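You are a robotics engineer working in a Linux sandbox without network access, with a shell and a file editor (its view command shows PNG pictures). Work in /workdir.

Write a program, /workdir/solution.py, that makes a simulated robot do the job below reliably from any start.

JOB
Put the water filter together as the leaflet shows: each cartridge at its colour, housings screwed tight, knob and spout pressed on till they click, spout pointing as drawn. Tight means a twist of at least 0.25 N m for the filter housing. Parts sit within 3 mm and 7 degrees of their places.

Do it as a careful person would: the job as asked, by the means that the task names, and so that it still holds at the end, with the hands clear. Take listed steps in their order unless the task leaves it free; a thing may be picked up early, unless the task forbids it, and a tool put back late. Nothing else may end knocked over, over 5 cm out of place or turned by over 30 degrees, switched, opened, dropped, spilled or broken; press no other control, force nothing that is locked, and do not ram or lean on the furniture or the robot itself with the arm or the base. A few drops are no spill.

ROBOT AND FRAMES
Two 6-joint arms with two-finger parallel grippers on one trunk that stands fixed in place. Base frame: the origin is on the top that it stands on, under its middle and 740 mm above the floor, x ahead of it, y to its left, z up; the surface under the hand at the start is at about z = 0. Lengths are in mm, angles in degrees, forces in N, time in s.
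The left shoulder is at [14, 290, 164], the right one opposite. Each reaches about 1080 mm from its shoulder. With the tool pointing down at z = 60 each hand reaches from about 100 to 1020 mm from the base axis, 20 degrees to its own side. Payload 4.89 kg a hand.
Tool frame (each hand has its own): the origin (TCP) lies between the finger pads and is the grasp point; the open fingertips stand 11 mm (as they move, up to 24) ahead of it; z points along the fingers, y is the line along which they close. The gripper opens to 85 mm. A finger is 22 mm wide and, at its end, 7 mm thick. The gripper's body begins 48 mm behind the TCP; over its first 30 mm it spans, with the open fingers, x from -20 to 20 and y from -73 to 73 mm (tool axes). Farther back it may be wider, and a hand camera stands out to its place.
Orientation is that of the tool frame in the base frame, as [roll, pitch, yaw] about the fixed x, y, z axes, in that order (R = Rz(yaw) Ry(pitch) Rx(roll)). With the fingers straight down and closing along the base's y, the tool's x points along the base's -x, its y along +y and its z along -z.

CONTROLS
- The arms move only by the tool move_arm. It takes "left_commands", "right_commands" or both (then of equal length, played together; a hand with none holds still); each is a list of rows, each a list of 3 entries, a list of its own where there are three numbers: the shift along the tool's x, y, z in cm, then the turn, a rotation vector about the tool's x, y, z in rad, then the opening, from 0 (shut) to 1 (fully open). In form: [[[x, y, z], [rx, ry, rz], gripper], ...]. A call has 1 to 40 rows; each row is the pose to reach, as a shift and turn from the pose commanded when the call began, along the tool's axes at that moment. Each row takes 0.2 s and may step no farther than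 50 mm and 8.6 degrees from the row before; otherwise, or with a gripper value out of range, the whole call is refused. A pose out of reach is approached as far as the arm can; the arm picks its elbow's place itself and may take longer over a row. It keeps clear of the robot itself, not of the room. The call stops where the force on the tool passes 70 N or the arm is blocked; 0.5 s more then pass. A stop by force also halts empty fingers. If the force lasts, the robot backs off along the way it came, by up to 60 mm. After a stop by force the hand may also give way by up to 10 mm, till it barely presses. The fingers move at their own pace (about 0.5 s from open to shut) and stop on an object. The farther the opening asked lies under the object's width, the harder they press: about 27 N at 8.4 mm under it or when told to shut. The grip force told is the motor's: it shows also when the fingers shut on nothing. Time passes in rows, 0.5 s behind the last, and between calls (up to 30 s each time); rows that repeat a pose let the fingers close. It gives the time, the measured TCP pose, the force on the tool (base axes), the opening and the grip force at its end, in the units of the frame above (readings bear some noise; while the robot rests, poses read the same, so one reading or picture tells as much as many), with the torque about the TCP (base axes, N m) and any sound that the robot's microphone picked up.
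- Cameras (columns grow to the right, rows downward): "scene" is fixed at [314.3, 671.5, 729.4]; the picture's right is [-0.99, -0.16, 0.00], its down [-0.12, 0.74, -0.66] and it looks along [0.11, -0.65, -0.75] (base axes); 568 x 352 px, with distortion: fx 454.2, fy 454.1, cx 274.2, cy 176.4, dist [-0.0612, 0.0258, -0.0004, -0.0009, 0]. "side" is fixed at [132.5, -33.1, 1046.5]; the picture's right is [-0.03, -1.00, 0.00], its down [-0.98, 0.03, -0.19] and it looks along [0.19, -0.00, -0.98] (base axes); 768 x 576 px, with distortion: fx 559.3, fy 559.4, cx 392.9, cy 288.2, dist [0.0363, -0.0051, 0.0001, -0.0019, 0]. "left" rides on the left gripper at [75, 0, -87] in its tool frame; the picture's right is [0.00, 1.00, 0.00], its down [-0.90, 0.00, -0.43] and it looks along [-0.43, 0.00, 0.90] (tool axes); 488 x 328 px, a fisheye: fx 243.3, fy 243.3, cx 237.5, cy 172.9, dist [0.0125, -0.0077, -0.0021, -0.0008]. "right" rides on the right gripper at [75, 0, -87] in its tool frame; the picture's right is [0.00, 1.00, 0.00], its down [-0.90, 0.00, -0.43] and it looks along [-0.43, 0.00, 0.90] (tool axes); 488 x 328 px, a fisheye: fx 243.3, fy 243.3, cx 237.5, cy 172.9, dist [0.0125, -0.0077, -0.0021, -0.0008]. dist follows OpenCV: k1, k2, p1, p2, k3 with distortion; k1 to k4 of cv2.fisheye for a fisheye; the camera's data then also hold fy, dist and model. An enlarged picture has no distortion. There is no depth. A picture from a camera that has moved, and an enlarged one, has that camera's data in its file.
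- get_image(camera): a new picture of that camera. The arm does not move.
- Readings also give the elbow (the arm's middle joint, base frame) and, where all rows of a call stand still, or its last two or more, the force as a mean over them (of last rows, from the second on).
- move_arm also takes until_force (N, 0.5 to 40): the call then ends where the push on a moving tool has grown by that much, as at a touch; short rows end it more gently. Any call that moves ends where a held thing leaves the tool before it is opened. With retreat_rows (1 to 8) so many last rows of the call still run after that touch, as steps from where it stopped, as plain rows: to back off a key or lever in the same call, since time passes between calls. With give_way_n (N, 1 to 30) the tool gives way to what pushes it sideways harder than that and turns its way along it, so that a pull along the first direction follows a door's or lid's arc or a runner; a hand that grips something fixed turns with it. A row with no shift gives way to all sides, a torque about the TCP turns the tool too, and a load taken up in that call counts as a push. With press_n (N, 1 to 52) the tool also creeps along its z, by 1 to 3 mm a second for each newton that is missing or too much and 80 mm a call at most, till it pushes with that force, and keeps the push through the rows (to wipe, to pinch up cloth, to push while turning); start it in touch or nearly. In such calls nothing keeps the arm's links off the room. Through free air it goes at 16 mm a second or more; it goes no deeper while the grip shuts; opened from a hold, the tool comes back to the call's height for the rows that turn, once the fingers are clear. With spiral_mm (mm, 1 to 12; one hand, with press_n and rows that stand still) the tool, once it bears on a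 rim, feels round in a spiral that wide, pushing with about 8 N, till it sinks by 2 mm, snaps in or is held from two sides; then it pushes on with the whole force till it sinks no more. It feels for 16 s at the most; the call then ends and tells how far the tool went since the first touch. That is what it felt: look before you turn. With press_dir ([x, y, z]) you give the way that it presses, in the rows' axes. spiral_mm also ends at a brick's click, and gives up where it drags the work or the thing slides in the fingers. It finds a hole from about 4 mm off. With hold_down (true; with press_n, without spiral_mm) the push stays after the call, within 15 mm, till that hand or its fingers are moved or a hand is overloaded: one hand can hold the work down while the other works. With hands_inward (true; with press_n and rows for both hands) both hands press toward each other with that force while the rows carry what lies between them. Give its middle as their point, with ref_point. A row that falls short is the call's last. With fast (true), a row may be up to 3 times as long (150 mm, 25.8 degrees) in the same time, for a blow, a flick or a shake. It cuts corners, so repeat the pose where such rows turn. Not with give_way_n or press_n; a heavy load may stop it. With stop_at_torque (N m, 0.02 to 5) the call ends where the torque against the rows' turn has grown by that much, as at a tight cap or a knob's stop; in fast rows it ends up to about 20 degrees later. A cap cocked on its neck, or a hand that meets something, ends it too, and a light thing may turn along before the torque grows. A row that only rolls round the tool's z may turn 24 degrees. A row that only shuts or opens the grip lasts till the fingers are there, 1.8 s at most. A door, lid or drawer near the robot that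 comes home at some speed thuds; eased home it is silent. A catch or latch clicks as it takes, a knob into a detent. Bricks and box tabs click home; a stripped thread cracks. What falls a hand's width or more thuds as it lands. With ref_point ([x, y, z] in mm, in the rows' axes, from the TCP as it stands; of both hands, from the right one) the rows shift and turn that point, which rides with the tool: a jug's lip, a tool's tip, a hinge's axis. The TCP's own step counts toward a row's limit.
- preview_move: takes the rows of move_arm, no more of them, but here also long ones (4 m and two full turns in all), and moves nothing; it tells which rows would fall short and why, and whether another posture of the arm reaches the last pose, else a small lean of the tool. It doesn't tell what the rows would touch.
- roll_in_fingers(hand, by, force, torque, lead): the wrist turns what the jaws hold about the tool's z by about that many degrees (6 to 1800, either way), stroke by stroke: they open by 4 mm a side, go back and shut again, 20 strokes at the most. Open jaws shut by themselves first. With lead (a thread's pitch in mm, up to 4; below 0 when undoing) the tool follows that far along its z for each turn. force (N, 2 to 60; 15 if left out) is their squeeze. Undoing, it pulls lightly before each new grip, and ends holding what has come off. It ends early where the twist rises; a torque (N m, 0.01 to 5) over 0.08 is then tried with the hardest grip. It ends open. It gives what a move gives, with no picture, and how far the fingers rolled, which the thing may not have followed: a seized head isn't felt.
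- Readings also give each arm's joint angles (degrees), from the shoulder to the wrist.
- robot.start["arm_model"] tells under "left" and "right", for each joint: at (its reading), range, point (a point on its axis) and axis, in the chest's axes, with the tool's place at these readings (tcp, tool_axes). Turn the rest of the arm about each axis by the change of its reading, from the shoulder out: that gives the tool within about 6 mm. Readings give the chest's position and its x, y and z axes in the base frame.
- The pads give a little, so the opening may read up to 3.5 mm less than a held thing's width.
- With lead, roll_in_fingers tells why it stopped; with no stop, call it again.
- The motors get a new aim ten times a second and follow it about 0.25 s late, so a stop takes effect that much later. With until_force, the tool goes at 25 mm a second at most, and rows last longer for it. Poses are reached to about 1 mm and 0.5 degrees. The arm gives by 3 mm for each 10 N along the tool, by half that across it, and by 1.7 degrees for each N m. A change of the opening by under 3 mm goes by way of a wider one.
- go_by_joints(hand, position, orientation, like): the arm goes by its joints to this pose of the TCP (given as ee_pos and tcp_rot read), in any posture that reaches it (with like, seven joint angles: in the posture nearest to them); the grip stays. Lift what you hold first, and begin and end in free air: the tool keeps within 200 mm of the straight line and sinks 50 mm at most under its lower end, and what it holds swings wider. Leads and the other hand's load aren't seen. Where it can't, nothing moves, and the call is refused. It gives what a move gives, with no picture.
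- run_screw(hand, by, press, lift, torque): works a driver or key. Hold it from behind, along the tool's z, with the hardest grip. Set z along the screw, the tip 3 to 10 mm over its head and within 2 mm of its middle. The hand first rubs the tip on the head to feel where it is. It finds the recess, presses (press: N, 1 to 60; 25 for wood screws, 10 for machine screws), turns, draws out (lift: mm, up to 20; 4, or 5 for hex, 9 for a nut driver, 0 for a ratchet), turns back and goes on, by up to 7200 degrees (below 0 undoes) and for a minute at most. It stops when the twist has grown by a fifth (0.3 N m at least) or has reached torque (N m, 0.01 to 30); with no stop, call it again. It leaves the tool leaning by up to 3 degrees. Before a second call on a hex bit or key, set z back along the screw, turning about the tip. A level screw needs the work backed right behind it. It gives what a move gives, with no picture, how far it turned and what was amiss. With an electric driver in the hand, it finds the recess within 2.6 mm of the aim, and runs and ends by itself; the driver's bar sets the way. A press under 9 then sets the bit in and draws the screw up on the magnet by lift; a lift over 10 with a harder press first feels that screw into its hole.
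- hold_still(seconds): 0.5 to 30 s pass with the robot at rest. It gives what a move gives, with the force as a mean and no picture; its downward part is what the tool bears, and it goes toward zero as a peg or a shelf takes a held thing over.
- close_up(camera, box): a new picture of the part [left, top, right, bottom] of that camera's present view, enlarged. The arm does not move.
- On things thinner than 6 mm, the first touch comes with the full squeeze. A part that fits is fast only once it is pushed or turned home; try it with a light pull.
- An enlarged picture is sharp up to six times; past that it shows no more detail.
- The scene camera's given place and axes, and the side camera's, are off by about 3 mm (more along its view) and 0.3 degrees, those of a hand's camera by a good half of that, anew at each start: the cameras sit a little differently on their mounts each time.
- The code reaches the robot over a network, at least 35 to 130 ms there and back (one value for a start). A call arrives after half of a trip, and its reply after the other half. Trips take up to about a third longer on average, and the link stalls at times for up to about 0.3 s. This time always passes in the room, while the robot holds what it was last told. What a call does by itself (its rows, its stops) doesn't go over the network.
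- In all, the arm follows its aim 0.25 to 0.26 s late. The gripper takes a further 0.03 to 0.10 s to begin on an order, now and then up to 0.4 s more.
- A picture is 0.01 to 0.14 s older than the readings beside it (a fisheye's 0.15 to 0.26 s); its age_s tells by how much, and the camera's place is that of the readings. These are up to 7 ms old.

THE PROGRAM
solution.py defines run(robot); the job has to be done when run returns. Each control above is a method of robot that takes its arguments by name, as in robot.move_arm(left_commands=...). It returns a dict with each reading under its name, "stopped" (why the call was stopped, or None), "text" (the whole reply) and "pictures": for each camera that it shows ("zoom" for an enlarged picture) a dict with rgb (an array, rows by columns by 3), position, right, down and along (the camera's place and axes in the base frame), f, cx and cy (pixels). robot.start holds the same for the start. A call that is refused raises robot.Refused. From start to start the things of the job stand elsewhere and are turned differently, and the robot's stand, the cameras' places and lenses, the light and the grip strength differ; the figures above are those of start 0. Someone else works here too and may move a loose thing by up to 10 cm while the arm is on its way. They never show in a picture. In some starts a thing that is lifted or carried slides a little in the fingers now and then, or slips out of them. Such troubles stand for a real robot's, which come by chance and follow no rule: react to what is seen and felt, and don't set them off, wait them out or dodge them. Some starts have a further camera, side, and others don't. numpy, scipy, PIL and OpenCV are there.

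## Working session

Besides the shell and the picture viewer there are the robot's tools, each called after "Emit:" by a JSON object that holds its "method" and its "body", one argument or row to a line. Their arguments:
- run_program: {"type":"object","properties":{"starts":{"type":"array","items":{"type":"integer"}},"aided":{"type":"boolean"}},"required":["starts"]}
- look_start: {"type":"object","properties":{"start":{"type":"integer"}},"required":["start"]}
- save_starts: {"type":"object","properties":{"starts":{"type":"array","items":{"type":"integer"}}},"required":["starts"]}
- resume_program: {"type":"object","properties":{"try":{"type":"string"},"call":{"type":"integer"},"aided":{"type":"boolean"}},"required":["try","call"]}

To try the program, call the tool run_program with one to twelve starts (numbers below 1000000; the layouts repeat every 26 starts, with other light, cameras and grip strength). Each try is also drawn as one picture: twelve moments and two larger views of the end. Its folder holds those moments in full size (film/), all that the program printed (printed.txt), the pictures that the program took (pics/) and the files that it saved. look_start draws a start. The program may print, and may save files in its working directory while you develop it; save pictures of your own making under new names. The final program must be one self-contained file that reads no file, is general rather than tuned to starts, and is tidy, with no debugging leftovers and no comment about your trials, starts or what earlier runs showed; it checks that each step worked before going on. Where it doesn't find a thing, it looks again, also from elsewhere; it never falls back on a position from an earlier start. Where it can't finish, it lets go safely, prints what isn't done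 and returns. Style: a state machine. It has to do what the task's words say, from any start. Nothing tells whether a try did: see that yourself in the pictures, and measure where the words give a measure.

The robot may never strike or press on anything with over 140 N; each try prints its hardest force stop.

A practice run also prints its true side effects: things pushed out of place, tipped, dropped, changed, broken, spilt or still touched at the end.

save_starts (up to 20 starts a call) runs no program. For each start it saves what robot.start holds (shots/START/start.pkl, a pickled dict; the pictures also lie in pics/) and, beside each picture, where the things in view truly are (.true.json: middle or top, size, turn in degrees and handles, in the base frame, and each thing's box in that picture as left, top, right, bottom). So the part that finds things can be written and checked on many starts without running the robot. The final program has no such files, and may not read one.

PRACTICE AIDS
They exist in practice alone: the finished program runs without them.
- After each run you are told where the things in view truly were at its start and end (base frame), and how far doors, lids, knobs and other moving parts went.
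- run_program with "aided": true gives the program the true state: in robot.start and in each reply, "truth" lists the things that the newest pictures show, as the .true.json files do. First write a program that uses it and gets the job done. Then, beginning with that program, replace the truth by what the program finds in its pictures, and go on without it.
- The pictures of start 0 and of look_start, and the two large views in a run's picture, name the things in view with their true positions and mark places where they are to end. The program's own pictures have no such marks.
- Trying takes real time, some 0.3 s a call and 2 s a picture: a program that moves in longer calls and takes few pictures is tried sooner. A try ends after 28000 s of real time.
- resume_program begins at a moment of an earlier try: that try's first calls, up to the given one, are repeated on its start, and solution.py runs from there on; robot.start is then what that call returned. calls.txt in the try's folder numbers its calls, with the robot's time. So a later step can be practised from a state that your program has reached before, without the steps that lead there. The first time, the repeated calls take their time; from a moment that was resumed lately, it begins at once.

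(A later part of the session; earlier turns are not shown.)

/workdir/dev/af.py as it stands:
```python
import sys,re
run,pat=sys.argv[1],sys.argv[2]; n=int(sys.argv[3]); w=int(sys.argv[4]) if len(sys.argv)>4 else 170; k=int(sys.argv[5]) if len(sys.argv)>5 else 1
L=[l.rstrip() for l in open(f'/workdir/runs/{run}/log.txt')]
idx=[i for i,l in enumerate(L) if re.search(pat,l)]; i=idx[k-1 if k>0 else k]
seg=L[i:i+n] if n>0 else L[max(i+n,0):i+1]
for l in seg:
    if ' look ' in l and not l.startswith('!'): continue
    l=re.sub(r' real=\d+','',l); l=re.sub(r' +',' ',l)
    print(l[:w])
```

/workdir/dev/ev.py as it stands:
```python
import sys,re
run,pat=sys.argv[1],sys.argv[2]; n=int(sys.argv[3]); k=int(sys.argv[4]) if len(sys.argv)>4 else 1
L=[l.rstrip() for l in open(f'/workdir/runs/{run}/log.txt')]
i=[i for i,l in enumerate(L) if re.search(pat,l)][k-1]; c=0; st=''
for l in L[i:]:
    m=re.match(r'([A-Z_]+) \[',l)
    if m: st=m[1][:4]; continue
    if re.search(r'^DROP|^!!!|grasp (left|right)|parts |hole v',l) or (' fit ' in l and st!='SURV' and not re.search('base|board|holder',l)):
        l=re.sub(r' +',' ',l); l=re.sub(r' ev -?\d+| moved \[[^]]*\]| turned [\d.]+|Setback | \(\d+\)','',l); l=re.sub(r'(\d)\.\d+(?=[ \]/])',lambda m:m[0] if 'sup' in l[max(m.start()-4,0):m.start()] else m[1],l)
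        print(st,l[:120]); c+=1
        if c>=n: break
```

Emit:
{"method": "run_program", "body": {
  "starts": [80,83,84,89,90,92,93,94,95,96,97,98],
  "aided": true
}}

```text
start 80: the program ran to its end; ended at 1314 s after 557 calls; force stops 0; side effects: none; picture: runs/031_start80/film.png
truly, at the start (base frame, mm): filter seal middle [272.0, 210.0, 20.0], turned 61.0 degrees; sediment cartridge middle [435.0, 365.0, 45.0], turned -126.0 degrees; filter seal middle [235.0, 144.0, 20.0], turned 61.0 degrees; carbon cartridge middle [584.0, 423.0, 45.0], turned -154.0 degrees; filter seal middle [198.0, 79.0, 20.0], turned 61.0 degrees; mineral cartridge middle [293.0, 376.0, 45.0], turned 126.0 degrees; filter housing middle [247.0, -111.0, 59.0], turned 94.0 degrees; filter housing middle [367.0, -249.0, 59.0], turned 120.0 degrees; filter housing middle [375.0, -149.0, 59.0], turned 125.0 degrees; filter spout middle [549.0, -219.0, 101.0], turned -39.0 degrees; filter tap knob middle [306.0, -11.0, 12.0], turned 164.0 degrees; water filter leaflet middle [638.0, 146.0, 133.0], turned -90.0 degrees; spout holder middle [526.0, -201.0, 23.0], turned -64.0 degrees; water filter base middle [413.0, 130.0, 32.0], turned -90.0 degrees; tall plate hoop middle [506.0, -480.0, 64.0], turned -90.0 degrees; tall plate hoop middle [464.0, -480.0, 64.0], turned -90.0 degrees
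truly, at the end (base frame, mm): filter seal middle [403.0, 79.0, 33.0], turned 16.0 degrees; sediment cartridge middle [404.0, 249.0, 92.0], turned -141.0 degrees; filter seal middle [403.0, 164.0, 33.0], turned 16.0 degrees; carbon cartridge middle [404.0, 164.0, 92.0], turned -139.0 degrees; filter seal middle [403.0, 249.0, 33.0], turned 15.0 degrees; mineral cartridge middle [403.0, 79.0, 92.0], turned 125.0 degrees; filter housing middle [403.0, 249.0, 93.0], turned 78.0 degrees; filter housing middle [403.0, 79.0, 93.0], turned 97.0 degrees; filter housing middle [403.0, 164.0, 93.0], turned 171.0 degrees; filter spout middle [549.0, -219.0, 101.0], turned -39.0 degrees; filter tap knob middle [306.0, -11.0, 12.0], turned 164.0 degrees
plan scH
DROP housing [389. 132. 167.]
carry: dropped on purpose
DROP housing [423. 106. 176.]
carry: dropped on purpose
DROP housing [ 374. -205.  125.]
carry: dropped on purpose
The water filter is assembled.
t 1314.0 real 2532 calls 557

start 83: the program ran to its end; ended at 994 s after 496 calls; force stops 0; side effects: none; picture: runs/031_start83/film.png
truly, at the start (base frame, mm): filter seal middle [203.0, 235.0, 20.0], turned 104.0 degrees; sediment cartridge middle [376.0, 409.0, 45.0], turned -38.0 degrees; filter seal middle [221.0, 162.0, 20.0], turned 104.0 degrees; carbon cartridge middle [400.0, 325.0, 45.0], turned 149.0 degrees; filter seal middle [239.0, 89.0, 20.0], turned 104.0 degrees; mineral cartridge middle [209.0, 323.0, 45.0], turned 82.0 degrees; filter housing middle [207.0, -190.0, 59.0], turned 105.0 degrees; filter housing middle [292.0, -286.0, 59.0], turned -2.0 degrees; filter housing middle [301.0, -156.0, 59.0], turned -72.0 degrees; filter spout middle [452.0, -258.0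, 101.0], turned -100.0 degrees; filter tap knob middle [163.0, -45.0, 12.0], turned -90.0 degrees; water filter leaflet middle [598.0, 225.0, 133.0], turned -88.0 degrees; spout holder middle [457.0, -230.0, 23.0], turned -125.0 degrees; water filter base middle [363.0, 80.0, 32.0], turned -90.0 degrees; tall plate hoop middle [456.0, -530.0, 64.0], turned -90.0 degrees; tall plate hoop middle [414.0, -530.0, 64.0], turned -90.0 degrees
truly, at the end (base frame, mm): filter seal middle [356.0, 202.0, 44.0], turned 30.0 degrees; sediment cartridge middle [376.0, 409.0, 45.0], turned -38.0 degrees; filter seal middle [333.0, 119.0, 50.0], turned 28.0 degrees; carbon cartridge middle [400.0, 325.0, 45.0], turned 149.0 degrees; filter seal middle [323.0, 173.0, 42.0], turned 169.0 degrees; mineral cartridge middle [209.0, 323.0, 45.0], turned 82.0 degrees; filter housing middle [207.0, -190.0, 59.0], turned 105.0 degrees; filter housing middle [292.0, -286.0, 59.0], turned -2.0 degrees; filter housing middle [301.0, -156.0, 59.0], turned -72.0 degrees; filter spout middle [452.0, -258.0, 101.0], turned -100.0 degrees; filter tap knob middle [163.0, -45.0, 12.0], turned -90.0 degrees
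plan SCH
DROP seal [337. 176. 108.]
carry: dropped on purpose
shove: no hand can reach the seal
insert: the seal does not find its seat
insert: the seal does not find its seat
insert: the seal does not find its seat
check: the seal is not to be seen on its seat
DROP seal [333. 117. 112.]
carry: dropped on purpose
shove: no hand can reach the seal
shove: no hand can reach the seal
shove: no hand can reach the seal
shove: no hand can reach the seal
shove: no hand can reach the seal
shove: no hand can reach the seal
shove: no hand can reach the seal
shove: no hand can reach the seal
Not done: the seal at (-35, 0) on the base.
Not done: the seal at (50, 0) on the base.
Not done: the yellow cartridge at (-120, 0) on the base.
Not done: the black cartridge at (-35, 0) on the base.
Not done: the green cartridge at (50, 0) on the base.
Not done: the housing at (-120, 0) on the base.
Not done: the housing at (-35, 0) on the base.
Not done: the housing at (50, 0) on the base.
t 993.6 real 2130 calls 496

start 84: the program ran to its end; ended at 1238 s after 561 calls; force stops 0; side effects: none; picture: runs/031_start84/film.png
truly, at the start (base frame, mm): filter seal middle [139.0, 208.0, 20.0], turned 96.0 degrees; sediment cartridge middle [192.0, 506.0, 45.0], turned -105.0 degrees; filter seal middle [147.0, 133.0, 20.0], turned 96.0 degrees; carbon cartridge middle [351.0, 408.0, 45.0], turned -99.0 degrees; filter seal middle [155.0, 58.0, 20.0], turned 96.0 degrees; mineral cartridge middle [139.0, 315.0, 45.0], turned -156.0 degrees; filter housing middle [112.0, -161.0, 59.0], turned -129.0 degrees; filter housing middle [209.0, -284.0, 59.0], turned -155.0 degrees; filter housing middle [266.0, -188.0, 59.0], turned 162.0 degrees; filter spout middle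 [386.0, -210.0, 101.0], turned -87.0 degrees; filter tap knob middle [170.0, -21.0, 12.0], turned -61.0 degrees; water filter leaflet middle [560.0, 40.0, 133.0], turned -93.0 degrees; spout holder middle [385.0, -181.0, 23.0], turned -112.0 degrees; water filter base middle [313.0, 80.0, 32.0], turned -90.0 degrees; tall plate hoop middle [406.0, -530.0, 64.0], turned -90.0 degrees; tall plate hoop middle [364.0, -530.0, 64.0], turned -90.0 degrees
truly, at the end (base frame, mm): filter seal middle [303.0, 30.0, 33.0], turned 12.0 degrees; sediment cartridge middle [304.0, 201.0, 92.0], turned -61.0 degrees; filter seal middle [304.0, 116.0, 33.0], turned 156.0 degrees; carbon cartridge middle [303.0, 115.0, 92.0], turned -102.0 degrees; filter seal middle [304.0, 200.0, 33.0], turned 156.0 degrees; mineral cartridge middle [303.0, 31.0, 92.0], turned 100.0 degrees; filter housing middle [303.0, 30.0, 93.0], turned 30.0 degrees; filter housing middle [304.0, 115.0, 93.0], turned 33.0 degrees; filter housing middle [304.0, 200.0, 93.0], turned -87.0 degrees; filter spout middle [386.0, -210.0, 101.0], turned -87.0 degrees; filter tap knob middle [170.0, -21.0, 12.0], turned -61.0 degrees
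plan scH
DROP housing [324. 185. 164.]
carry: dropped on purpose
DROP housing [325. 120. 156.]
carry: dropped on purpose
aim: the housing is not where it was seen
choose: no housing is to be seen
aim: the housing is not where it was seen
DROP housing [384. 386.  98.]
carry: dropped on purpose
The water filter is assembled.
t 1238.3 real 2419 calls 561

start 89: the program ran to its end; ended at 2037 s after 1033 calls; force stops 0; side effects: none; picture: runs/031_start89/film.png
truly, at the start (base frame, mm): filter seal middle [242.0, 171.0, 20.0], turned 87.0 degrees; sediment cartridge middle [264.0, 372.0, 45.0], turned 95.0 degrees; filter seal middle [238.0, 96.0, 20.0], turned 87.0 degrees; carbon cartridge middle [476.0, 298.0, 45.0], turned -81.0 degrees; filter seal middle [234.0, 21.0, 20.0], turned 87.0 degrees; mineral cartridge middle [248.0, 300.0, 45.0], turned -45.0 degrees; filter housing middle [282.0, -129.0, 59.0], turned 170.0 degrees; filter housing middle [361.0, -337.0, 59.0], turned 94.0 degrees; filter housing middle [402.0, -134.0, 59.0], turned 178.0 degrees; filter spout middle [591.0, -243.0, 101.0], turned -73.0 degrees; filter tap knob middle [256.0, -55.0, 12.0], turned 75.0 degrees; spout holder middle [583.0, -215.0, 23.0], turned -98.0 degrees; water filter leaflet middle [637.0, 71.0, 133.0], turned -91.0 degrees; tall plate hoop middle [506.0, -530.0, 64.0], turned -90.0 degrees; tall plate hoop middle [464.0, -530.0, 64.0], turned -90.0 degrees; tall plate hoop middle [422.0, -530.0, 64.0], turned -90.0 degrees
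truly, at the end (base frame, mm): filter seal middle [405.0, 32.0, 33.0], turned 163.0 degrees; sediment cartridge middle [404.0, 202.0, 92.0], turned -162.0 degrees; filter seal middle [404.0, 202.0, 33.0], turned 161.0 degrees; carbon cartridge middle [405.0, 116.0, 92.0], turned -102.0 degrees; filter seal middle [405.0, 116.0, 33.0], turned 162.0 degrees; mineral cartridge middle [490.0, 175.0, 17.0], turned 11.0 degrees; filter housing middle [282.0, -129.0, 59.0], turned 170.0 degrees; filter housing middle [361.0, -337.0, 59.0], turned 94.0 degrees; filter housing middle [402.0, -134.0, 59.0], turned 178.0 degrees; filter spout middle [591.0, -243.0, 101.0], turned -73.0 degrees; filter tap knob middle [256.0, -55.0, 12.0], turned 75.0 degrees
plan sCH
DROP yellow cartridge [385. 238.  89.]
carry: dropped on purpose
DROP black cartridge [414. 112. 121.]
carry: dropped on purpose
DROP green cartridge [416.  42.  82.]
carry: dropped on purpose
Not done: the green cartridge at (50, 0) on the base.
Not done: the housing at (-120, 0) on the base.
Not done: the housing at (-35, 0) on the base.
Not done: the housing at (50, 0) on the base.
t 2036.7 real 3682 calls 1033

start 90: the program ran to its end; ended at 1271 s after 563 calls; force stops 1, the hardest at 70 N; side effects: none; picture: runs/031_start90/film.png
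truly, at the start (base frame, mm): filter seal middle [259.0, 165.0, 20.0], turned 90.0 degrees; sediment cartridge middle [443.0, 408.0, 45.0], turned -102.0 degrees; filter seal middle [259.0, 90.0, 20.0], turned 90.0 degrees; carbon cartridge middle [380.0, 296.0, 45.0], turned -99.0 degrees; filter seal middle [258.0, 15.0, 20.0], turned 90.0 degrees; mineral cartridge middle [266.0, 315.0, 45.0], turned -30.0 degrees; filter housing middle [190.0, -183.0, 59.0], turned -116.0 degrees; filter housing middle [308.0, -323.0, 59.0], turned 70.0 degrees; filter housing middle [297.0, -202.0, 59.0], turned -107.0 degrees; filter spout middle [615.0, -304.0, 101.0], turned -62.0 degrees; filter tap knob middle [188.0, -6.0, 12.0], turned 116.0 degrees; spout holder middle [602.0, -278.0, 23.0], turned -87.0 degrees; water filter leaflet middle [631.0, 13.0, 133.0], turned -101.0 degrees; tall plate hoop middle [506.0, -580.0, 64.0], turned -90.0 degrees; tall plate hoop middle [464.0, -580.0, 64.0], turned -90.0 degrees; tall plate hoop middle [422.0, -580.0, 64.0], turned -90.0 degrees
truly, at the end (base frame, mm): filter seal middle [404.0, 67.0, 33.0], turned 0.0 degrees; sediment cartridge middle [443.0, 408.0, 45.0], turned -102.0 degrees; filter seal middle [403.0, 151.0, 33.0], turned -44.0 degrees; carbon cartridge middle [380.0, 296.0, 45.0], turned -99.0 degrees; filter seal middle [383.0, -10.0, 50.0], turned 165.0 degrees; mineral cartridge middle [266.0, 315.0, 45.0], turned -30.0 degrees; filter housing middle [190.0, -183.0, 59.0], turned -116.0 degrees; filter housing middle [308.0, -323.0, 59.0], turned 70.0 degrees; filter housing middle [297.0, -202.0, 59.0], turned -107.0 degrees; filter spout middle [615.0, -304.0, 101.0], turned -62.0 degrees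; filter tap knob middle [188.0, -5.0, 12.0], turned 118.0 degrees
plan SCH
DROP seal [406. 146.  80.]
carry: dropped on purpose
DROP seal [375.  60. 109.]
carry: dropped on purpose
grasp: the right arm did not get to its goal: stopped in row 1 (right hand): the force on the tool passed its limit at 70 N (the readings are from after the stop); the commanded pose is now the measured one
DROP seal [383. -10. 113.]
carry: dropped on purpose
shove: no hand can reach the seal
shove: no hand can reach the seal
shove: no hand can reach the seal
shove: no hand can reach the seal
shove: no hand can reach the seal
shove: no hand can reach the seal
shove: no hand can reach the seal
Not done: the seal at (50, 0) on the base.
Not done: the yellow cartridge at (-120, 0) on the base.
Not done: the black cartridge at (-35, 0) on the base.
Not done: the green cartridge at (50, 0) on the base.
Not done: the housing at (-120, 0) on the base.
Not done: the housing at (-35, 0) on the base.
Not done: the housing at (50, 0) on the base.
t 1270.6 real 2553 calls 563

start 92: the program ran to its end; ended at 1874 s after 917 calls; force stops 0; side effects: none; picture: runs/031_start92/film.png
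truly, at the start (base frame, mm): filter seal middle [242.0, 127.0, 20.0], turned 92.0 degrees; sediment cartridge middle [492.0, 342.0, 45.0], turned 171.0 degrees; filter seal middle [244.0, 52.0, 20.0], turned 92.0 degrees; carbon cartridge middle [403.0, 271.0, 45.0], turned -77.0 degrees; filter seal middle [247.0, -23.0, 20.0], turned 92.0 degrees; mineral cartridge middle [247.0, 257.0, 45.0], turned 83.0 degrees; filter housing middle [175.0, -221.0, 59.0], turned -73.0 degrees; filter housing middle [293.0, -305.0, 59.0], turned 178.0 degrees; filter housing middle [325.0, -217.0, 59.0], turned 110.0 degrees; filter spout middle [500.0, -359.0, 101.0], turned -85.0 degrees; filter tap knob middle [114.0, -23.0, 12.0], turned 123.0 degrees; water filter leaflet middle [629.0, 5.0, 133.0], turned -98.0 degrees; tall plate hoop middle [506.0, -580.0, 64.0], turned -90.0 degrees; tall plate hoop middle [464.0, -580.0, 64.0], turned -90.0 degrees; spout holder middle [498.0, -330.0, 23.0], turned -110.0 degrees; tall plate hoop middle [422.0, -580.0, 64.0], turned -90.0 degrees
truly, at the end (base frame, mm): filter seal middle [403.0, 150.0, 33.0], turned 17.0 degrees; sediment cartridge middle [403.0, 150.0, 92.0], turned -10.0 degrees; filter seal middle [403.0, 65.0, 33.0], turned 168.0 degrees; carbon cartridge middle [402.0, 65.0, 92.0], turned -77.0 degrees; filter seal middle [403.0, -21.0, 33.0], turned 167.0 degrees; mineral cartridge middle [403.0, -20.0, 92.0], turned 83.0 degrees; filter housing middle [403.0, 65.0, 93.0], turned 9.0 degrees; filter housing middle [403.0, 150.0, 93.0], turned 79.0 degrees; filter housing middle [403.0, -20.0, 93.0], turned -81.0 degrees; filter spout middle [500.0, -359.0, 101.0], turned -85.0 degrees; filter tap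 knob middle [117.0, -23.0, 12.0], turned 115.0 degrees
plan scH
DROP housing [405. 161. 153.]
carry: dropped on purpose
inspect: the yellow cartridge is not where it seemed to be
grasp: the yellow cartridge slipped out of the fingers
DROP housing [354. -25. 167.]
carry: dropped on purpose
DROP housing [387.  20. 203.]
carry: dropped on purpose
carry: the housing slipped out of the fingers
aim: the housing is not where it was seen
grasp: the fingers did not close on the housing
The water filter is assembled.
t 1873.8 real 3358 calls 917

start 93: the program ran to its end; ended at 564 s after 279 calls; force stops 0; side effects: none; picture: runs/031_start93/film.png
truly, at the start (base frame, mm): filter seal middle [158.0, 151.0, 20.0], turned 83.0 degrees; sediment cartridge middle [307.0, 507.0, 45.0], turned -122.0 degrees; filter seal middle [149.0, 77.0, 20.0], turned 83.0 degrees; carbon cartridge middle [401.0, 351.0, 45.0], turned 36.0 degrees; filter seal middle [140.0, 2.0, 20.0], turned 83.0 degrees; mineral cartridge middle [224.0, 413.0, 45.0], turned -103.0 degrees; filter housing middle [208.0, -211.0, 59.0], turned -96.0 degrees; filter housing middle [322.0, -278.0, 59.0], turned -31.0 degrees; filter housing middle [347.0, -125.0, 59.0], turned 136.0 degrees; filter spout middle [508.0, -210.0, 101.0], turned -88.0 degrees; filter tap knob middle [221.0, -133.0, 12.0], turned 64.0 degrees; water filter leaflet middle [557.0, 180.0, 133.0], turned -91.0 degrees; tall plate hoop middle [406.0, -480.0, 64.0], turned -90.0 degrees; tall plate hoop middle [364.0, -480.0, 64.0], turned -90.0 degrees; spout holder middle [507.0, -181.0, 23.0], turned -113.0 degrees; tall plate hoop middle [322.0, -480.0, 64.0], turned -90.0 degrees
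truly, at the end (base frame, mm): filter seal middle [158.0, 151.0, 20.0], turned 83.0 degrees; sediment cartridge middle [307.0, 507.0, 45.0], turned -122.0 degrees; filter seal middle [297.0, 245.0, 44.0], turned 155.0 degrees; carbon cartridge middle [401.0, 351.0, 45.0], turned 36.0 degrees; filter seal middle [140.0, 2.0, 20.0], turned 83.0 degrees; mineral cartridge middle [224.0, 413.0, 45.0], turned -103.0 degrees; filter housing middle [208.0, -211.0, 59.0], turned -96.0 degrees; filter housing middle [322.0, -278.0, 59.0], turned -31.0 degrees; filter housing middle [347.0, -125.0, 59.0], turned 136.0 degrees; filter spout middle [508.0, -210.0, 101.0], turned -88.0 degrees; filter tap knob middle [221.0, -133.0, 12.0], turned 64.0 degrees
plan SCH
DROP seal [294. 235. 116.]
carry: dropped on purpose
shove: no hand can reach the seal
shove: no hand can reach the seal
shove: no hand can reach the seal
shove: no hand can reach the seal
shove: no hand can reach the seal
shove: no hand can reach the seal
shove: no hand can reach the seal
shove: no hand can reach the seal
Not done: the seal at (-120, 0) on the base.
Not done: the seal at (-35, 0) on the base.
Not done: the seal at (50, 0) on the base.
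Not done: the yellow cartridge at (-120, 0) on the base.
Not done: the black cartridge at (-35, 0) on the base.
Not done: the green cartridge at (50, 0) on the base.
Not done: the housing at (-120, 0) on the base.
Not done: the housing at (-35, 0) on the base.
Not done: the housing at (50, 0) on the base.
t 564.0 real 1232 calls 279

start 94: the program ran to its end; ended at 2583 s after 1211 calls; force stops 0; side effects: wf housing1 was dropped, not set down; wf carbon was dropped, not set down; wf housing2 was dropped, not set down; picture: runs/031_start94/film.png
truly, at the start (base frame, mm): filter seal middle [132.0, 214.0, 20.0], turned 110.0 degrees; sediment cartridge middle [331.0, 383.0, 45.0], turned 134.0 degrees; filter seal middle [158.0, 144.0, 20.0], turned 110.0 degrees; carbon cartridge middle [305.0, 304.0, 45.0], turned -119.0 degrees; filter seal middle [184.0, 73.0, 20.0], turned 110.0 degrees; mineral cartridge middle [253.0, 382.0, 45.0], turned 87.0 degrees; filter housing middle [85.0, -162.0, 59.0], turned 158.0 degrees; filter housing middle [164.0, -262.0, 59.0], turned 53.0 degrees; filter housing middle [185.0, -141.0, 59.0], turned 125.0 degrees; filter spout middle [458.0, -159.0, 101.0], turned -83.0 degrees; filter tap knob middle [197.0, -57.0, 12.0], turned 56.0 degrees; water filter leaflet middle [518.0, 181.0, 133.0], turned -84.0 degrees; spout holder middle [454.0, -130.0, 23.0], turned -108.0 degrees; water filter base middle [313.0, 80.0, 32.0], turned -90.0 degrees; tall plate hoop middle [406.0, -530.0, 64.0], turned -90.0 degrees; tall plate hoop middle [364.0, -530.0, 64.0], turned -90.0 degrees
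truly, at the end (base frame, mm): filter seal middle [305.0, 31.0, 33.0], turned 6.0 degrees; sediment cartridge middle [306.0, 202.0, 92.0], turned 57.0 degrees; filter seal middle [304.0, 117.0, 33.0], turned 170.0 degrees; carbon cartridge middle [394.0, 96.0, 38.0], turned -121.0 degrees; filter seal middle [305.0, 202.0, 33.0], turned 167.0 degrees; mineral cartridge middle [305.0, 31.0, 92.0], turned 56.0 degrees; filter housing middle [305.0, 202.0, 93.0], turned 151.0 degrees; filter housing middle [392.0, 97.0, 46.0], turned 88.0 degrees; filter housing middle [166.0, -118.0, 59.0], turned 78.0 degrees; filter spout middle [458.0, -159.0, 101.0], turned -83.0 degrees; filter tap knob middle [197.0, -57.0, 12.0], turned 56.0 degrees
plan sCH
DROP yellow cartridge [333. 320. 131.]
carry: dropped on purpose
DROP black cartridge [290. 128. 202.]
carry: dropped on purpose
DROP green cartridge [314.  20. 121.]
carry: dropped on purpose
DROP housing [316. 169. 163.]
carry: dropped on purpose
DROP housing [316. 115. 154.]
carry: dropped on purpose
inspect: the housing is not where it seemed to be
inspect: the housing is not where it seemed to be
grasp: the fingers met something on their way to the housing
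inspect: the housing is not where it seemed to be
grasp: the fingers met something on their way to the housing
inspect: the black cartridge is not where it seemed to be
choose: no black cartridge is to be seen
choose: no black cartridge is to be seen
choose: no black cartridge is to be seen
choose: no black cartridge is to be seen
choose: no black cartridge is to be seen
choose: no black cartridge is to be seen
Not done: the black cartridge at (-35, 0) on the base.
Not done: the green cartridge at (50, 0) on the base.
Not done: the housing at (-35, 0) on the base.
Not done: the housing at (50, 0) on the base.
t 2582.7 real 4396 calls 1211

start 95: the program ran to its end; ended at 802 s after 426 calls; force stops 0; side effects: none; picture: runs/031_start95/film.png
truly, at the start (base frame, mm): filter seal middle [146.0, 119.0, 20.0], turned 117.0 degrees; sediment cartridge middle [339.0, 352.0, 45.0], turned 95.0 degrees; filter seal middle [180.0, 52.0, 20.0], turned 117.0 degrees; carbon cartridge middle [444.0, 362.0, 45.0], turned 69.0 degrees; filter seal middle [214.0, -14.0, 20.0], turned 117.0 degrees; mineral cartridge middle [177.0, 241.0, 45.0], turned -74.0 degrees; filter housing middle [185.0, -207.0, 59.0], turned -89.0 degrees; filter housing middle [307.0, -306.0, 59.0], turned -20.0 degrees; filter housing middle [401.0, -180.0, 59.0], turned -167.0 degrees; filter spout middle [545.0, -235.0, 101.0], turned -80.0 degrees; filter tap knob middle [197.0, -118.0, 12.0], turned -18.0 degrees; water filter leaflet middle [607.0, 160.0, 133.0], turned -90.0 degrees; spout holder middle [540.0, -206.0, 23.0], turned -105.0 degrees; tall plate hoop middle [456.0, -530.0, 64.0], turned -90.0 degrees; water filter base middle [363.0, 80.0,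 32.0], turned -90.0 degrees; tall plate hoop middle [414.0, -530.0, 64.0], turned -90.0 degrees
truly, at the end (base frame, mm): filter seal middle [355.0, 115.0, 35.0], turned -168.0 degrees; sediment cartridge middle [339.0, 352.0, 45.0], turned 95.0 degrees; filter seal middle [356.0, 200.0, 33.0], turned 94.0 degrees; carbon cartridge middle [444.0, 362.0, 45.0], turned 69.0 degrees; filter seal middle [329.0, 72.0, 33.0], turned 159.0 degrees; mineral cartridge middle [177.0, 241.0, 45.0], turned -74.0 degrees; filter housing middle [185.0, -207.0, 59.0], turned -89.0 degrees; filter housing middle [307.0, -306.0, 59.0], turned -20.0 degrees; filter housing middle [401.0, -180.0, 59.0], turned -167.0 degrees; filter spout middle [545.0, -235.0, 101.0], turned -80.0 degrees; filter tap knob middle [197.0, -118.0, 12.0], turned -18.0 degrees
plan SCH
DROP seal [355. 197.  80.]
carry: dropped on purpose
aim: the seal is not where it was seen
grasp: the fingers did not close on the seal
DROP seal [330.  74. 106.]
carry: dropped on purpose
shove: no hand can reach the seal
shove: no hand can reach the seal
shove: no hand can reach the seal
shove: no hand can reach the seal
shove: no hand can reach the seal
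shove: no hand can reach the seal
grasp: the fingers did not close on the seal
shove: no hand can reach the seal
shove: no hand can reach the seal
Not done: the seal at (50, 0) on the base.
Not done: the yellow cartridge at (-120, 0) on the base.
Not done: the black cartridge at (-35, 0) on the base.
Not done: the green cartridge at (50, 0) on the base.
Not done: the housing at (-120, 0) on the base.
Not done: the housing at (-35, 0) on the base.
Not done: the housing at (50, 0) on the base.
t 802.1 real 1694 calls 426

start 96: the program ran to its end; ended at 1603 s after 764 calls; force stops 0; side effects: wf housing1 was dropped, not set down; wf housing2 was dropped, not set down; wf housing0 was dropped, not set down; picture: runs/031_start96/film.png
truly, at the start (base frame, mm): filter seal middle [210.0, 159.0, 20.0], turned 102.0 degrees; sediment cartridge middle [286.0, 337.0, 45.0], turned 21.0 degrees; filter seal middle [226.0, 86.0, 20.0], turned 102.0 degrees; carbon cartridge middle [436.0, 324.0, 45.0], turned -54.0 degrees; filter seal middle [241.0, 12.0, 20.0], turned 102.0 degrees; mineral cartridge middle [192.0, 363.0, 45.0], turned -47.0 degrees; filter housing middle [153.0, -172.0, 59.0], turned 42.0 degrees; filter housing middle [334.0, -280.0, 59.0], turned 167.0 degrees; filter housing middle [312.0, -180.0, 59.0], turned 55.0 degrees; filter spout middle [445.0, -268.0, 101.0], turned -60.0 degrees; filter tap knob middle [74.0, 24.0, 12.0], turned -71.0 degrees; water filter leaflet middle [615.0, 19.0, 133.0], turned -92.0 degrees; water filter base middle [363.0, 80.0, 32.0], turned -90.0 degrees; spout holder middle [431.0, -242.0, 23.0], turned -85.0 degrees; tall plate hoop middle [456.0, -530.0, 64.0], turned -90.0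 degrees; tall plate hoop middle [414.0, -530.0, 64.0], turned -90.0 degrees
truly, at the end (base frame, mm): filter seal middle [353.0, 29.0, 33.0], turned 162.0 degrees; sediment cartridge middle [355.0, 200.0, 92.0], turned -78.0 degrees; filter seal middle [355.0, 200.0, 33.0], turned 160.0 degrees; carbon cartridge middle [354.0, 115.0, 92.0], turned -49.0 degrees; filter seal middle [354.0, 115.0, 33.0], turned 176.0 degrees; mineral cartridge middle [354.0, 29.0, 92.0], turned -152.0 degrees; filter housing middle [354.0, 30.0, 93.0], turned -8.0 degrees; filter housing middle [354.0, 115.0, 93.0], turned -116.0 degrees; filter housing middle [354.0, 200.0, 93.0], turned -126.0 degrees; filter spout middle [445.0, -268.0, 101.0], turned -60.0 degrees; filter tap knob middle [74.0, 24.0, 12.0], turned -71.0 degrees
plan scH
DROP housing [363. 171. 160.]
carry: dropped on purpose
DROP housing [366. 102. 162.]
carry: dropped on purpose
DROP housing [367.  22. 195.]
carry: dropped on purpose
choose: no housing is to be seen
grasp: the fingers met something on their way to the housing
grasp: the fingers met something on their way to the housing
inspect: the green cartridge is not where it seemed to be
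grasp: the fingers met something on their way to the green cartridge
The water filter is assembled.
t 1602.5 real 2883 calls 764

start 97: the program ran to its end; ended at 1418 s after 652 calls; force stops 0; side effects: none; picture: runs/031_start97/film.png
truly, at the start (base frame, mm): filter seal middle [232.0, 135.0, 20.0], turned 93.0 degrees; sediment cartridge middle [307.0, 421.0, 45.0], turned 29.0 degrees; filter seal middle [236.0, 60.0, 20.0], turned 93.0 degrees; carbon cartridge middle [583.0, 330.0, 45.0], turned 77.0 degrees; filter seal middle [241.0, -15.0, 20.0], turned 93.0 degrees; mineral cartridge middle [310.0, 313.0, 45.0], turned -97.0 degrees; filter housing middle [114.0, -57.0, 59.0], turned 94.0 degrees; filter housing middle [269.0, -247.0, 59.0], turned 19.0 degrees; filter housing middle [301.0, -138.0, 59.0], turned 97.0 degrees; filter spout middle [451.0, -284.0, 101.0], turned -73.0 degrees; filter tap knob middle [123.0, 137.0, 12.0], turned -147.0 degrees; water filter leaflet middle [556.0, 54.0, 133.0], turned -92.0 degrees; spout holder middle [443.0, -256.0, 23.0], turned -98.0 degrees; water filter base middle [363.0, 80.0, 32.0], turned -90.0 degrees; tall plate hoop middle [456.0, -530.0, 64.0], turned -90.0 degrees; tall plate hoop middle [414.0, -530.0, 64.0], turned -90.0 degrees
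truly, at the end (base frame, mm): filter seal middle [354.0, 200.0, 33.0], turned 168.0 degrees; sediment cartridge middle [355.0, 199.0, 92.0], turned 27.0 degrees; filter seal middle [354.0, 115.0, 33.0], turned 153.0 degrees; carbon cartridge middle [355.0, 115.0, 92.0], turned 124.0 degrees; filter seal middle [355.0, 29.0, 33.0], turned 169.0 degrees; mineral cartridge middle [355.0, 30.0, 92.0], turned 146.0 degrees; filter housing middle [355.0, 115.0, 103.0], turned 146.0 degrees; filter housing middle [269.0, -247.0, 59.0], turned 19.0 degrees; filter housing middle [301.0, -138.0, 59.0], turned 97.0 degrees; filter spout middle [451.0, -284.0, 101.0], turned -73.0 degrees; filter tap knob middle [123.0, 137.0, 12.0], turned -147.0 degrees
plan scH
carry: the green cartridge slipped out of the fingers
DROP housing [356. 121. 176.]
carry: dropped on purpose
inspect: the black cartridge is not where it seemed to be
choose: no black cartridge is to be seen
choose: no black cartridge is to be seen
choose: no black cartridge is to be seen
choose: no black cartridge is to be seen
choose: no black cartridge is to be seen
choose: no black cartridge is to be seen
choose: no black cartridge is to be seen
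choose: no black cartridge is to be seen
Not done: the black cartridge at (-35, 0) on the base.
Not done: the green cartridge at (50, 0) on the base.
Not done: the housing at (-120, 0) on the base.
Not done: the housing at (-35, 0) on the base.
Not done: the housing at (50, 0) on the base.
t 1417.6 real 2855 calls 652

start 98: the program ran to its end; ended at 536 s after 265 calls; force stops 0; side effects: none; picture: runs/031_start98/film.png
truly, at the start (base frame, mm): filter seal middle [282.0, 294.0, 20.0], turned 78.0 degrees; sediment cartridge middle [327.0, 555.0, 45.0], turned -16.0 degrees; filter seal middle [266.0, 221.0, 20.0], turned 78.0 degrees; carbon cartridge middle [432.0, 431.0, 45.0], turned -87.0 degrees; filter seal middle [250.0, 147.0, 20.0], turned 78.0 degrees; mineral cartridge middle [314.0, 439.0, 45.0], turned -115.0 degrees; filter housing middle [306.0, -63.0, 59.0], turned 134.0 degrees; filter housing middle [298.0, -187.0, 59.0], turned 27.0 degrees; filter housing middle [444.0, -93.0, 59.0], turned 60.0 degrees; filter spout middle [601.0, -131.0, 101.0], turned -79.0 degrees; filter tap knob middle [293.0, 67.0, 12.0], turned -5.0 degrees; spout holder middle [595.0, -103.0, 23.0], turned -104.0 degrees; water filter leaflet middle [669.0, 200.0, 133.0], turned -90.0 degrees; water filter base middle [413.0, 180.0, 32.0], turned -90.0 degrees; tall plate hoop middle [506.0, -430.0, 64.0], turned -90.0 degrees; tall plate hoop middle [464.0, -430.0, 64.0], turned -90.0 degrees
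truly, at the end (base frame, mm): filter seal middle [391.0, 221.0, 45.0], turned 12.0 degrees; sediment cartridge middle [327.0, 555.0, 45.0], turned -16.0 degrees; filter seal middle [405.0, 300.0, 35.0], turned 3.0 degrees; carbon cartridge middle [432.0, 431.0, 45.0], turned -87.0 degrees; filter seal middle [372.0, 258.0, 33.0], turned 45.0 degrees; mineral cartridge middle [314.0, 439.0, 45.0], turned -115.0 degrees; filter housing middle [306.0, -63.0, 59.0], turned 134.0 degrees; filter housing middle [298.0, -187.0, 59.0], turned 27.0 degrees; filter housing middle [444.0, -93.0, 59.0], turned 60.0 degrees; filter spout middle [601.0, -131.0, 101.0], turned -79.0 degrees; filter tap knob middle [293.0, 67.0, 12.0], turned -5.0 degrees
plan SCH
DROP seal [379. 249. 105.]
carry: dropped on purpose
DROP seal [391. 223.  83.]
carry: dropped on purpose
shove: no hand can reach the seal
shove: no hand can reach the seal
shove: no hand can reach the seal
shove: no hand can reach the seal
shove: no hand can reach the seal
shove: no hand can reach the seal
shove: no hand can reach the seal
shove: no hand can reach the seal
Not done: the seal at (-35, 0) on the base.
Not done: the seal at (50, 0) on the base.
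Not done: the yellow cartridge at (-120, 0) on the base.
Not done: the black cartridge at (-35, 0) on the base.
Not done: the green cartridge at (50, 0) on the base.
Not done: the housing at (-120, 0) on the base.
Not done: the housing at (-35, 0) on the base.
Not done: the housing at (50, 0) on the base.
t 536.0 real 1274 calls 265
```

```bash
cd /workdir; wc -l solution.py src/* | tail -10; tail -2 solution.py; for s in 93 98 95; do echo "== $s"; python3 dev/ev.py 031_start$s 'DROP seal' 12; done
```

```text
  2319 solution.py
   179 src/a_head.py
   133 src/b_kin.py
   156 src/c_parts.py
   492 src/d_vision.py
   222 src/e_scene.py
   270 src/f_arm.py
   194 src/g_plan.py
   558 src/h_job.py
  4523 total
_KEEP = []
_SALT, _PLANS, _DROPS, MOST_SETBACKS, _LAST, _AT_START = 3, ['SCH','sCH','scH'], 1, 8, 3, 0.0
== 93
 DROP seal at [293 235 116] row 11 of 13
 !!! carry dropped on purpose
INSP  parts [143. 1. 20.] tilt 0 axis 0; [155. 152. 20.] tilt 0 axis 0; [298. 250. 33.] tilt 0 axis 0
SHOV !!! shove no hand can reach the seal
INSP  fit v25 seal sup 0.88 at [140 2 18] err [0 0. 0] tilt 1/0
INSP  parts [140. 2. 21.] tilt 1 axis -52; [155. 152. 20.] tilt 0 axis 0; [298. 247. 33.] tilt 0 axis 0
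INSP  fit v29 seal sup 0.69 at [158 151 17] err [0 0 0] tilt 1/0
INSP  parts [140. 2. 21.] tilt 1 axis -52; [158. 151. 20.] tilt 0 axis 0; [298. 247. 33.] tilt 0 axis 0
INSP  parts [140. 2. 21.] tilt 1 axis -52; [158. 151. 20.] tilt 0 axis 0; [298. 247. 33.] tilt 0 axis 0
SHOV !!! shove no hand can reach the seal
INSP  fit v36 seal sup 0.81 at [140 2 18. ] err [0 0 0] tilt 1/0
INSP  parts [140. 2. 21.] tilt 1 axis -52; [158. 151. 20.] tilt 0 axis 0; [298. 247. 33.] tilt 0 axis 0
== 98
 DROP seal at [378 248 105] row 6 of 9
 !!! carry dropped on purpose
INSP  fit v22 seal sup 0.94 at [372. 257 31] err [-0 -0 1] tilt 1/0
INSP  parts [280. 293. 20.] tilt 0 axis 0; [269. 221. 20.] tilt 0 axis 0; [372. 258. 34.] tilt 1 axis 175
CHOO  grasp left SEAT slant 0 cost 41 [268 220 35]
AIM  fit v23 seal sup 0.97 at [266 221. 17] err [ 0 1. -0] tilt 0/0
ALIG  fit v24 seal HELD sup 0.92 at [405 300 81] err [ 0 0 -0] tilt 0/2
CHEC  fit v25 seal sup 0.49 at [405 300 31] err [ 0 0 -0] tilt 0/4
CHOO  grasp left SEAT slant 0 cost 45 [280 292 35]
AIM  fit v26 seal sup 0.97 at [282 294 17] err [ 0 0 -0] tilt 0/0
CARR DROP seal at [390 222 82] row 9 of 10
CARR !!! carry dropped on purpose
== 95
 DROP seal at [355 196 79] row 7 of 7
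 !!! carry dropped on purpose
INSP  parts [211. -14. 20.] tilt 0 axis 0; [150. 120. 20.] tilt 0 axis 0; [354. 199. 46.] tilt 0 axis 52
CHOO  grasp left SEAT slant 0 cost 30 [354 199. 60]
AIM  fit v19 seal sup 0.24 at [354 195 43] err [0 0 3] tilt 0/22
AIM !!! aim the seal is not where it was seen
INSP  parts [211. -14. 20.] tilt 0 axis 0; [150. 120. 20.] tilt 0 axis 0; [354. 199. 50.] tilt 0 axis 21
CHOO  grasp left SEAT slant 0 cost 29 [354 199 63]
AIM  fit v23 seal sup 0.35 at [353 194 47] err [-0 -0 6] tilt 0/22
GRAS !!! grasp the fingers did not close on the seal
INSP  parts [211. -14. 20.] tilt 0 axis 0; [150. 120. 20.] tilt 0 axis 0; [356. 199. 50.] tilt 0 axis 70
CHOO  grasp left SEAT slant 0 cost 29 [355 199 64]
```

```bash
cd /workdir; echo == 83; python3 dev/ev.py 031_start83 'DROP seal' 22; echo == 90;  python3 dev/ev.py 031_start90 'DROP seal' 12 2; python3 dev/af.py 031_start90 'passed its limit' -9 230
```

```text
== 83
 DROP seal at [336 175 107] row 8 of 11
 !!! carry dropped on purpose
INSP  parts [202. 237. 20.] tilt 0 axis 0; [220. 161. 20.] tilt 0 axis 0; [337. 184. 33.] tilt 0 axis 0
SHOV !!! shove no hand can reach the seal
INSP  fit v25 seal sup 0.66 at [202 234 18] err [-0 -0 1] tilt 2/0
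INSP  parts [202. 235. 21.] tilt 3 axis 109; [220. 161. 20.] tilt 0 axis 0; [336. 183. 33.] tilt 0 axis 0
INSP  fit v29 seal sup 0.53 at [221 161 18] err [ 0 -0 0] tilt 1/0
INSP  parts [202. 235. 21.] tilt 3 axis 109; [221. 162. 20.] tilt 0 axis 0; [336. 183. 33.] tilt 0 axis 0
INSP  parts [202. 235. 21.] tilt 3 axis 109; [221. 162. 20.] tilt 0 axis 0; [336. 183. 33.] tilt 0 axis 0
CHOO  grasp left SEAT slant 0 cost 42 [221 161 35]
AIM  fit v30 seal sup 0.97 at [221 162 17] err [ 0 0 -0] tilt 0/0
ALIG  fit v31 seal HELD sup 0.87 at [355 198 80] err [ 0 -0 0] tilt 1/2
INSE !!! insert the seal does not find its seat
ALIG  fit v32 seal HELD sup 0.85 at [356 198 78] err [ 0 -1 -0] tilt 5/7
ALIG  fit v33 seal HELD sup 0.72 at [355 198 79] err [-0. -0 0] tilt 0/2
INSE !!! insert the seal does not find its seat
ALIG  fit v38 seal HELD sup 0.92 at [356 199 79] err [ 0 -0 0. ] tilt 3/5
ALIG  fit v39 seal HELD sup 0.84 at [354 199 79] err [-0 -0 0] tilt 0/2
INSE !!! insert the seal does not find its seat
INSP  fit v43 seal sup 0.72 at [323 173 40. ] err [-0 -0 0] tilt 19/19
INSP  parts [202. 235. 21.] tilt 3 axis 109; [323. 173. 42.] tilt 20 axis -142; [135. 120. 2.] tilt 0 axis -135
INSP  fit v47 seal sup 0.76 at [134 118 0] err [ 0 -0 1] tilt 2/0
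== 90
 DROP seal at [374 60. 109. ] row 8 of 11
 !!! carry dropped on purpose
INSP  parts [259. 164. 20.] tilt 0 axis 0; [192. 2. 2.] tilt 0 axis 0
CHOO  grasp right SEAT slant 0 cost 43 [258 164 35]
AIM  fit v42 seal sup 0.92 at [259 165 17] err [ 0 0 -0] tilt 0/0
ALIG  fit v43 seal HELD sup 0.95 at [402 66 79] err [-0 0 0] tilt 1/1
ALIG  fit v44 seal HELD sup 0.95 at [403 65 78] err [-0 0 0] tilt 0/1
CHEC  fit v45 seal sup 0.94 at [403 67 30] err [-0 0 0] tilt 0/0
CHOO  grasp right SEAT slant 0 cost 60 [191 1 20. ]
AIM  fit v46 seal sup 0.92 at [193. 2 -0] err [-0. 0 -0] tilt 0/180
GRAS !!! grasp the right arm did not get to its goal: stopped in row 1 (right hand): the force on the tool passed its limit a
CHOO  grasp right SEAT slant 0 cost 62 [193. 2 20. ]
 #219 r8 [192.3, 1.8, 79.4] [179.9, 0.1, -165.3] F [0.3, -0.9, 0.0] Mz -0.01 gap 74.0
 grasp right SEAT slant 0 cost 60 [191.9 1.6 20. ]
AIM [4 seal sb0] t=403 #219
 fit v46 seal board sup 0.50 ev 42 at [259.1 90.3 0. ] moved [-1.2 3.4 0. ] turned 0.2 err [0.1 0.3 0. ] tilt 0.0/0 (2)
 fit v46 seal sup 0.92 ev 51 at [193. 2.1 -0.6] moved [1. 0.4 0. ] turned 0.0 err [-0. 0.1 -0.2] tilt 0.0/180 (1)
GRASP [4 seal sb0] t=403 #221
 #222 r1 [192.7, 1.7, 67.6] [-180.0, -0.1, -164.8] F [-0.2, -0.1, 0.1] Mz 0.0 gap 74.0
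 #223 r10 {'until_force': 4} [192.5, 2.1, 19.3] [-180.0, 0.0, -164.8] F [-1.0, 0.4, 0.0] Mz 0.03 gap 74.0
 #224 r1 [192.4, 2.1, 20.4] [-180.0, -0.1, -164.8] F [-0.1, 0.2, 1.1] Mz 0.01 gap 56.8 stops so far: 1, the hardest at 70 N | stopped in row 1 (right hand): the force on the tool passed its limit at 70 N (the readings are from aft
```

```bash
cd /workdir; wc -l src/*.py; cat dev/build.sh; ls runs | tail -5
```

```text
   179 src/a_head.py
   133 src/b_kin.py
   156 src/c_parts.py
   492 src/d_vision.py
   222 src/e_scene.py
   270 src/f_arm.py
   194 src/g_plan.py
   558 src/h_job.py
  2204 total
#!/bin/bash
# usage: dev/build.sh [extra files]
cd /workdir; cat src/*.py "$@" > solution.py; python3 -m py_compile solution.py && wc -l solution.py
python3 /workdir/dev/names.py
031_start94
031_start95
031_start96
031_start97
031_start98
```

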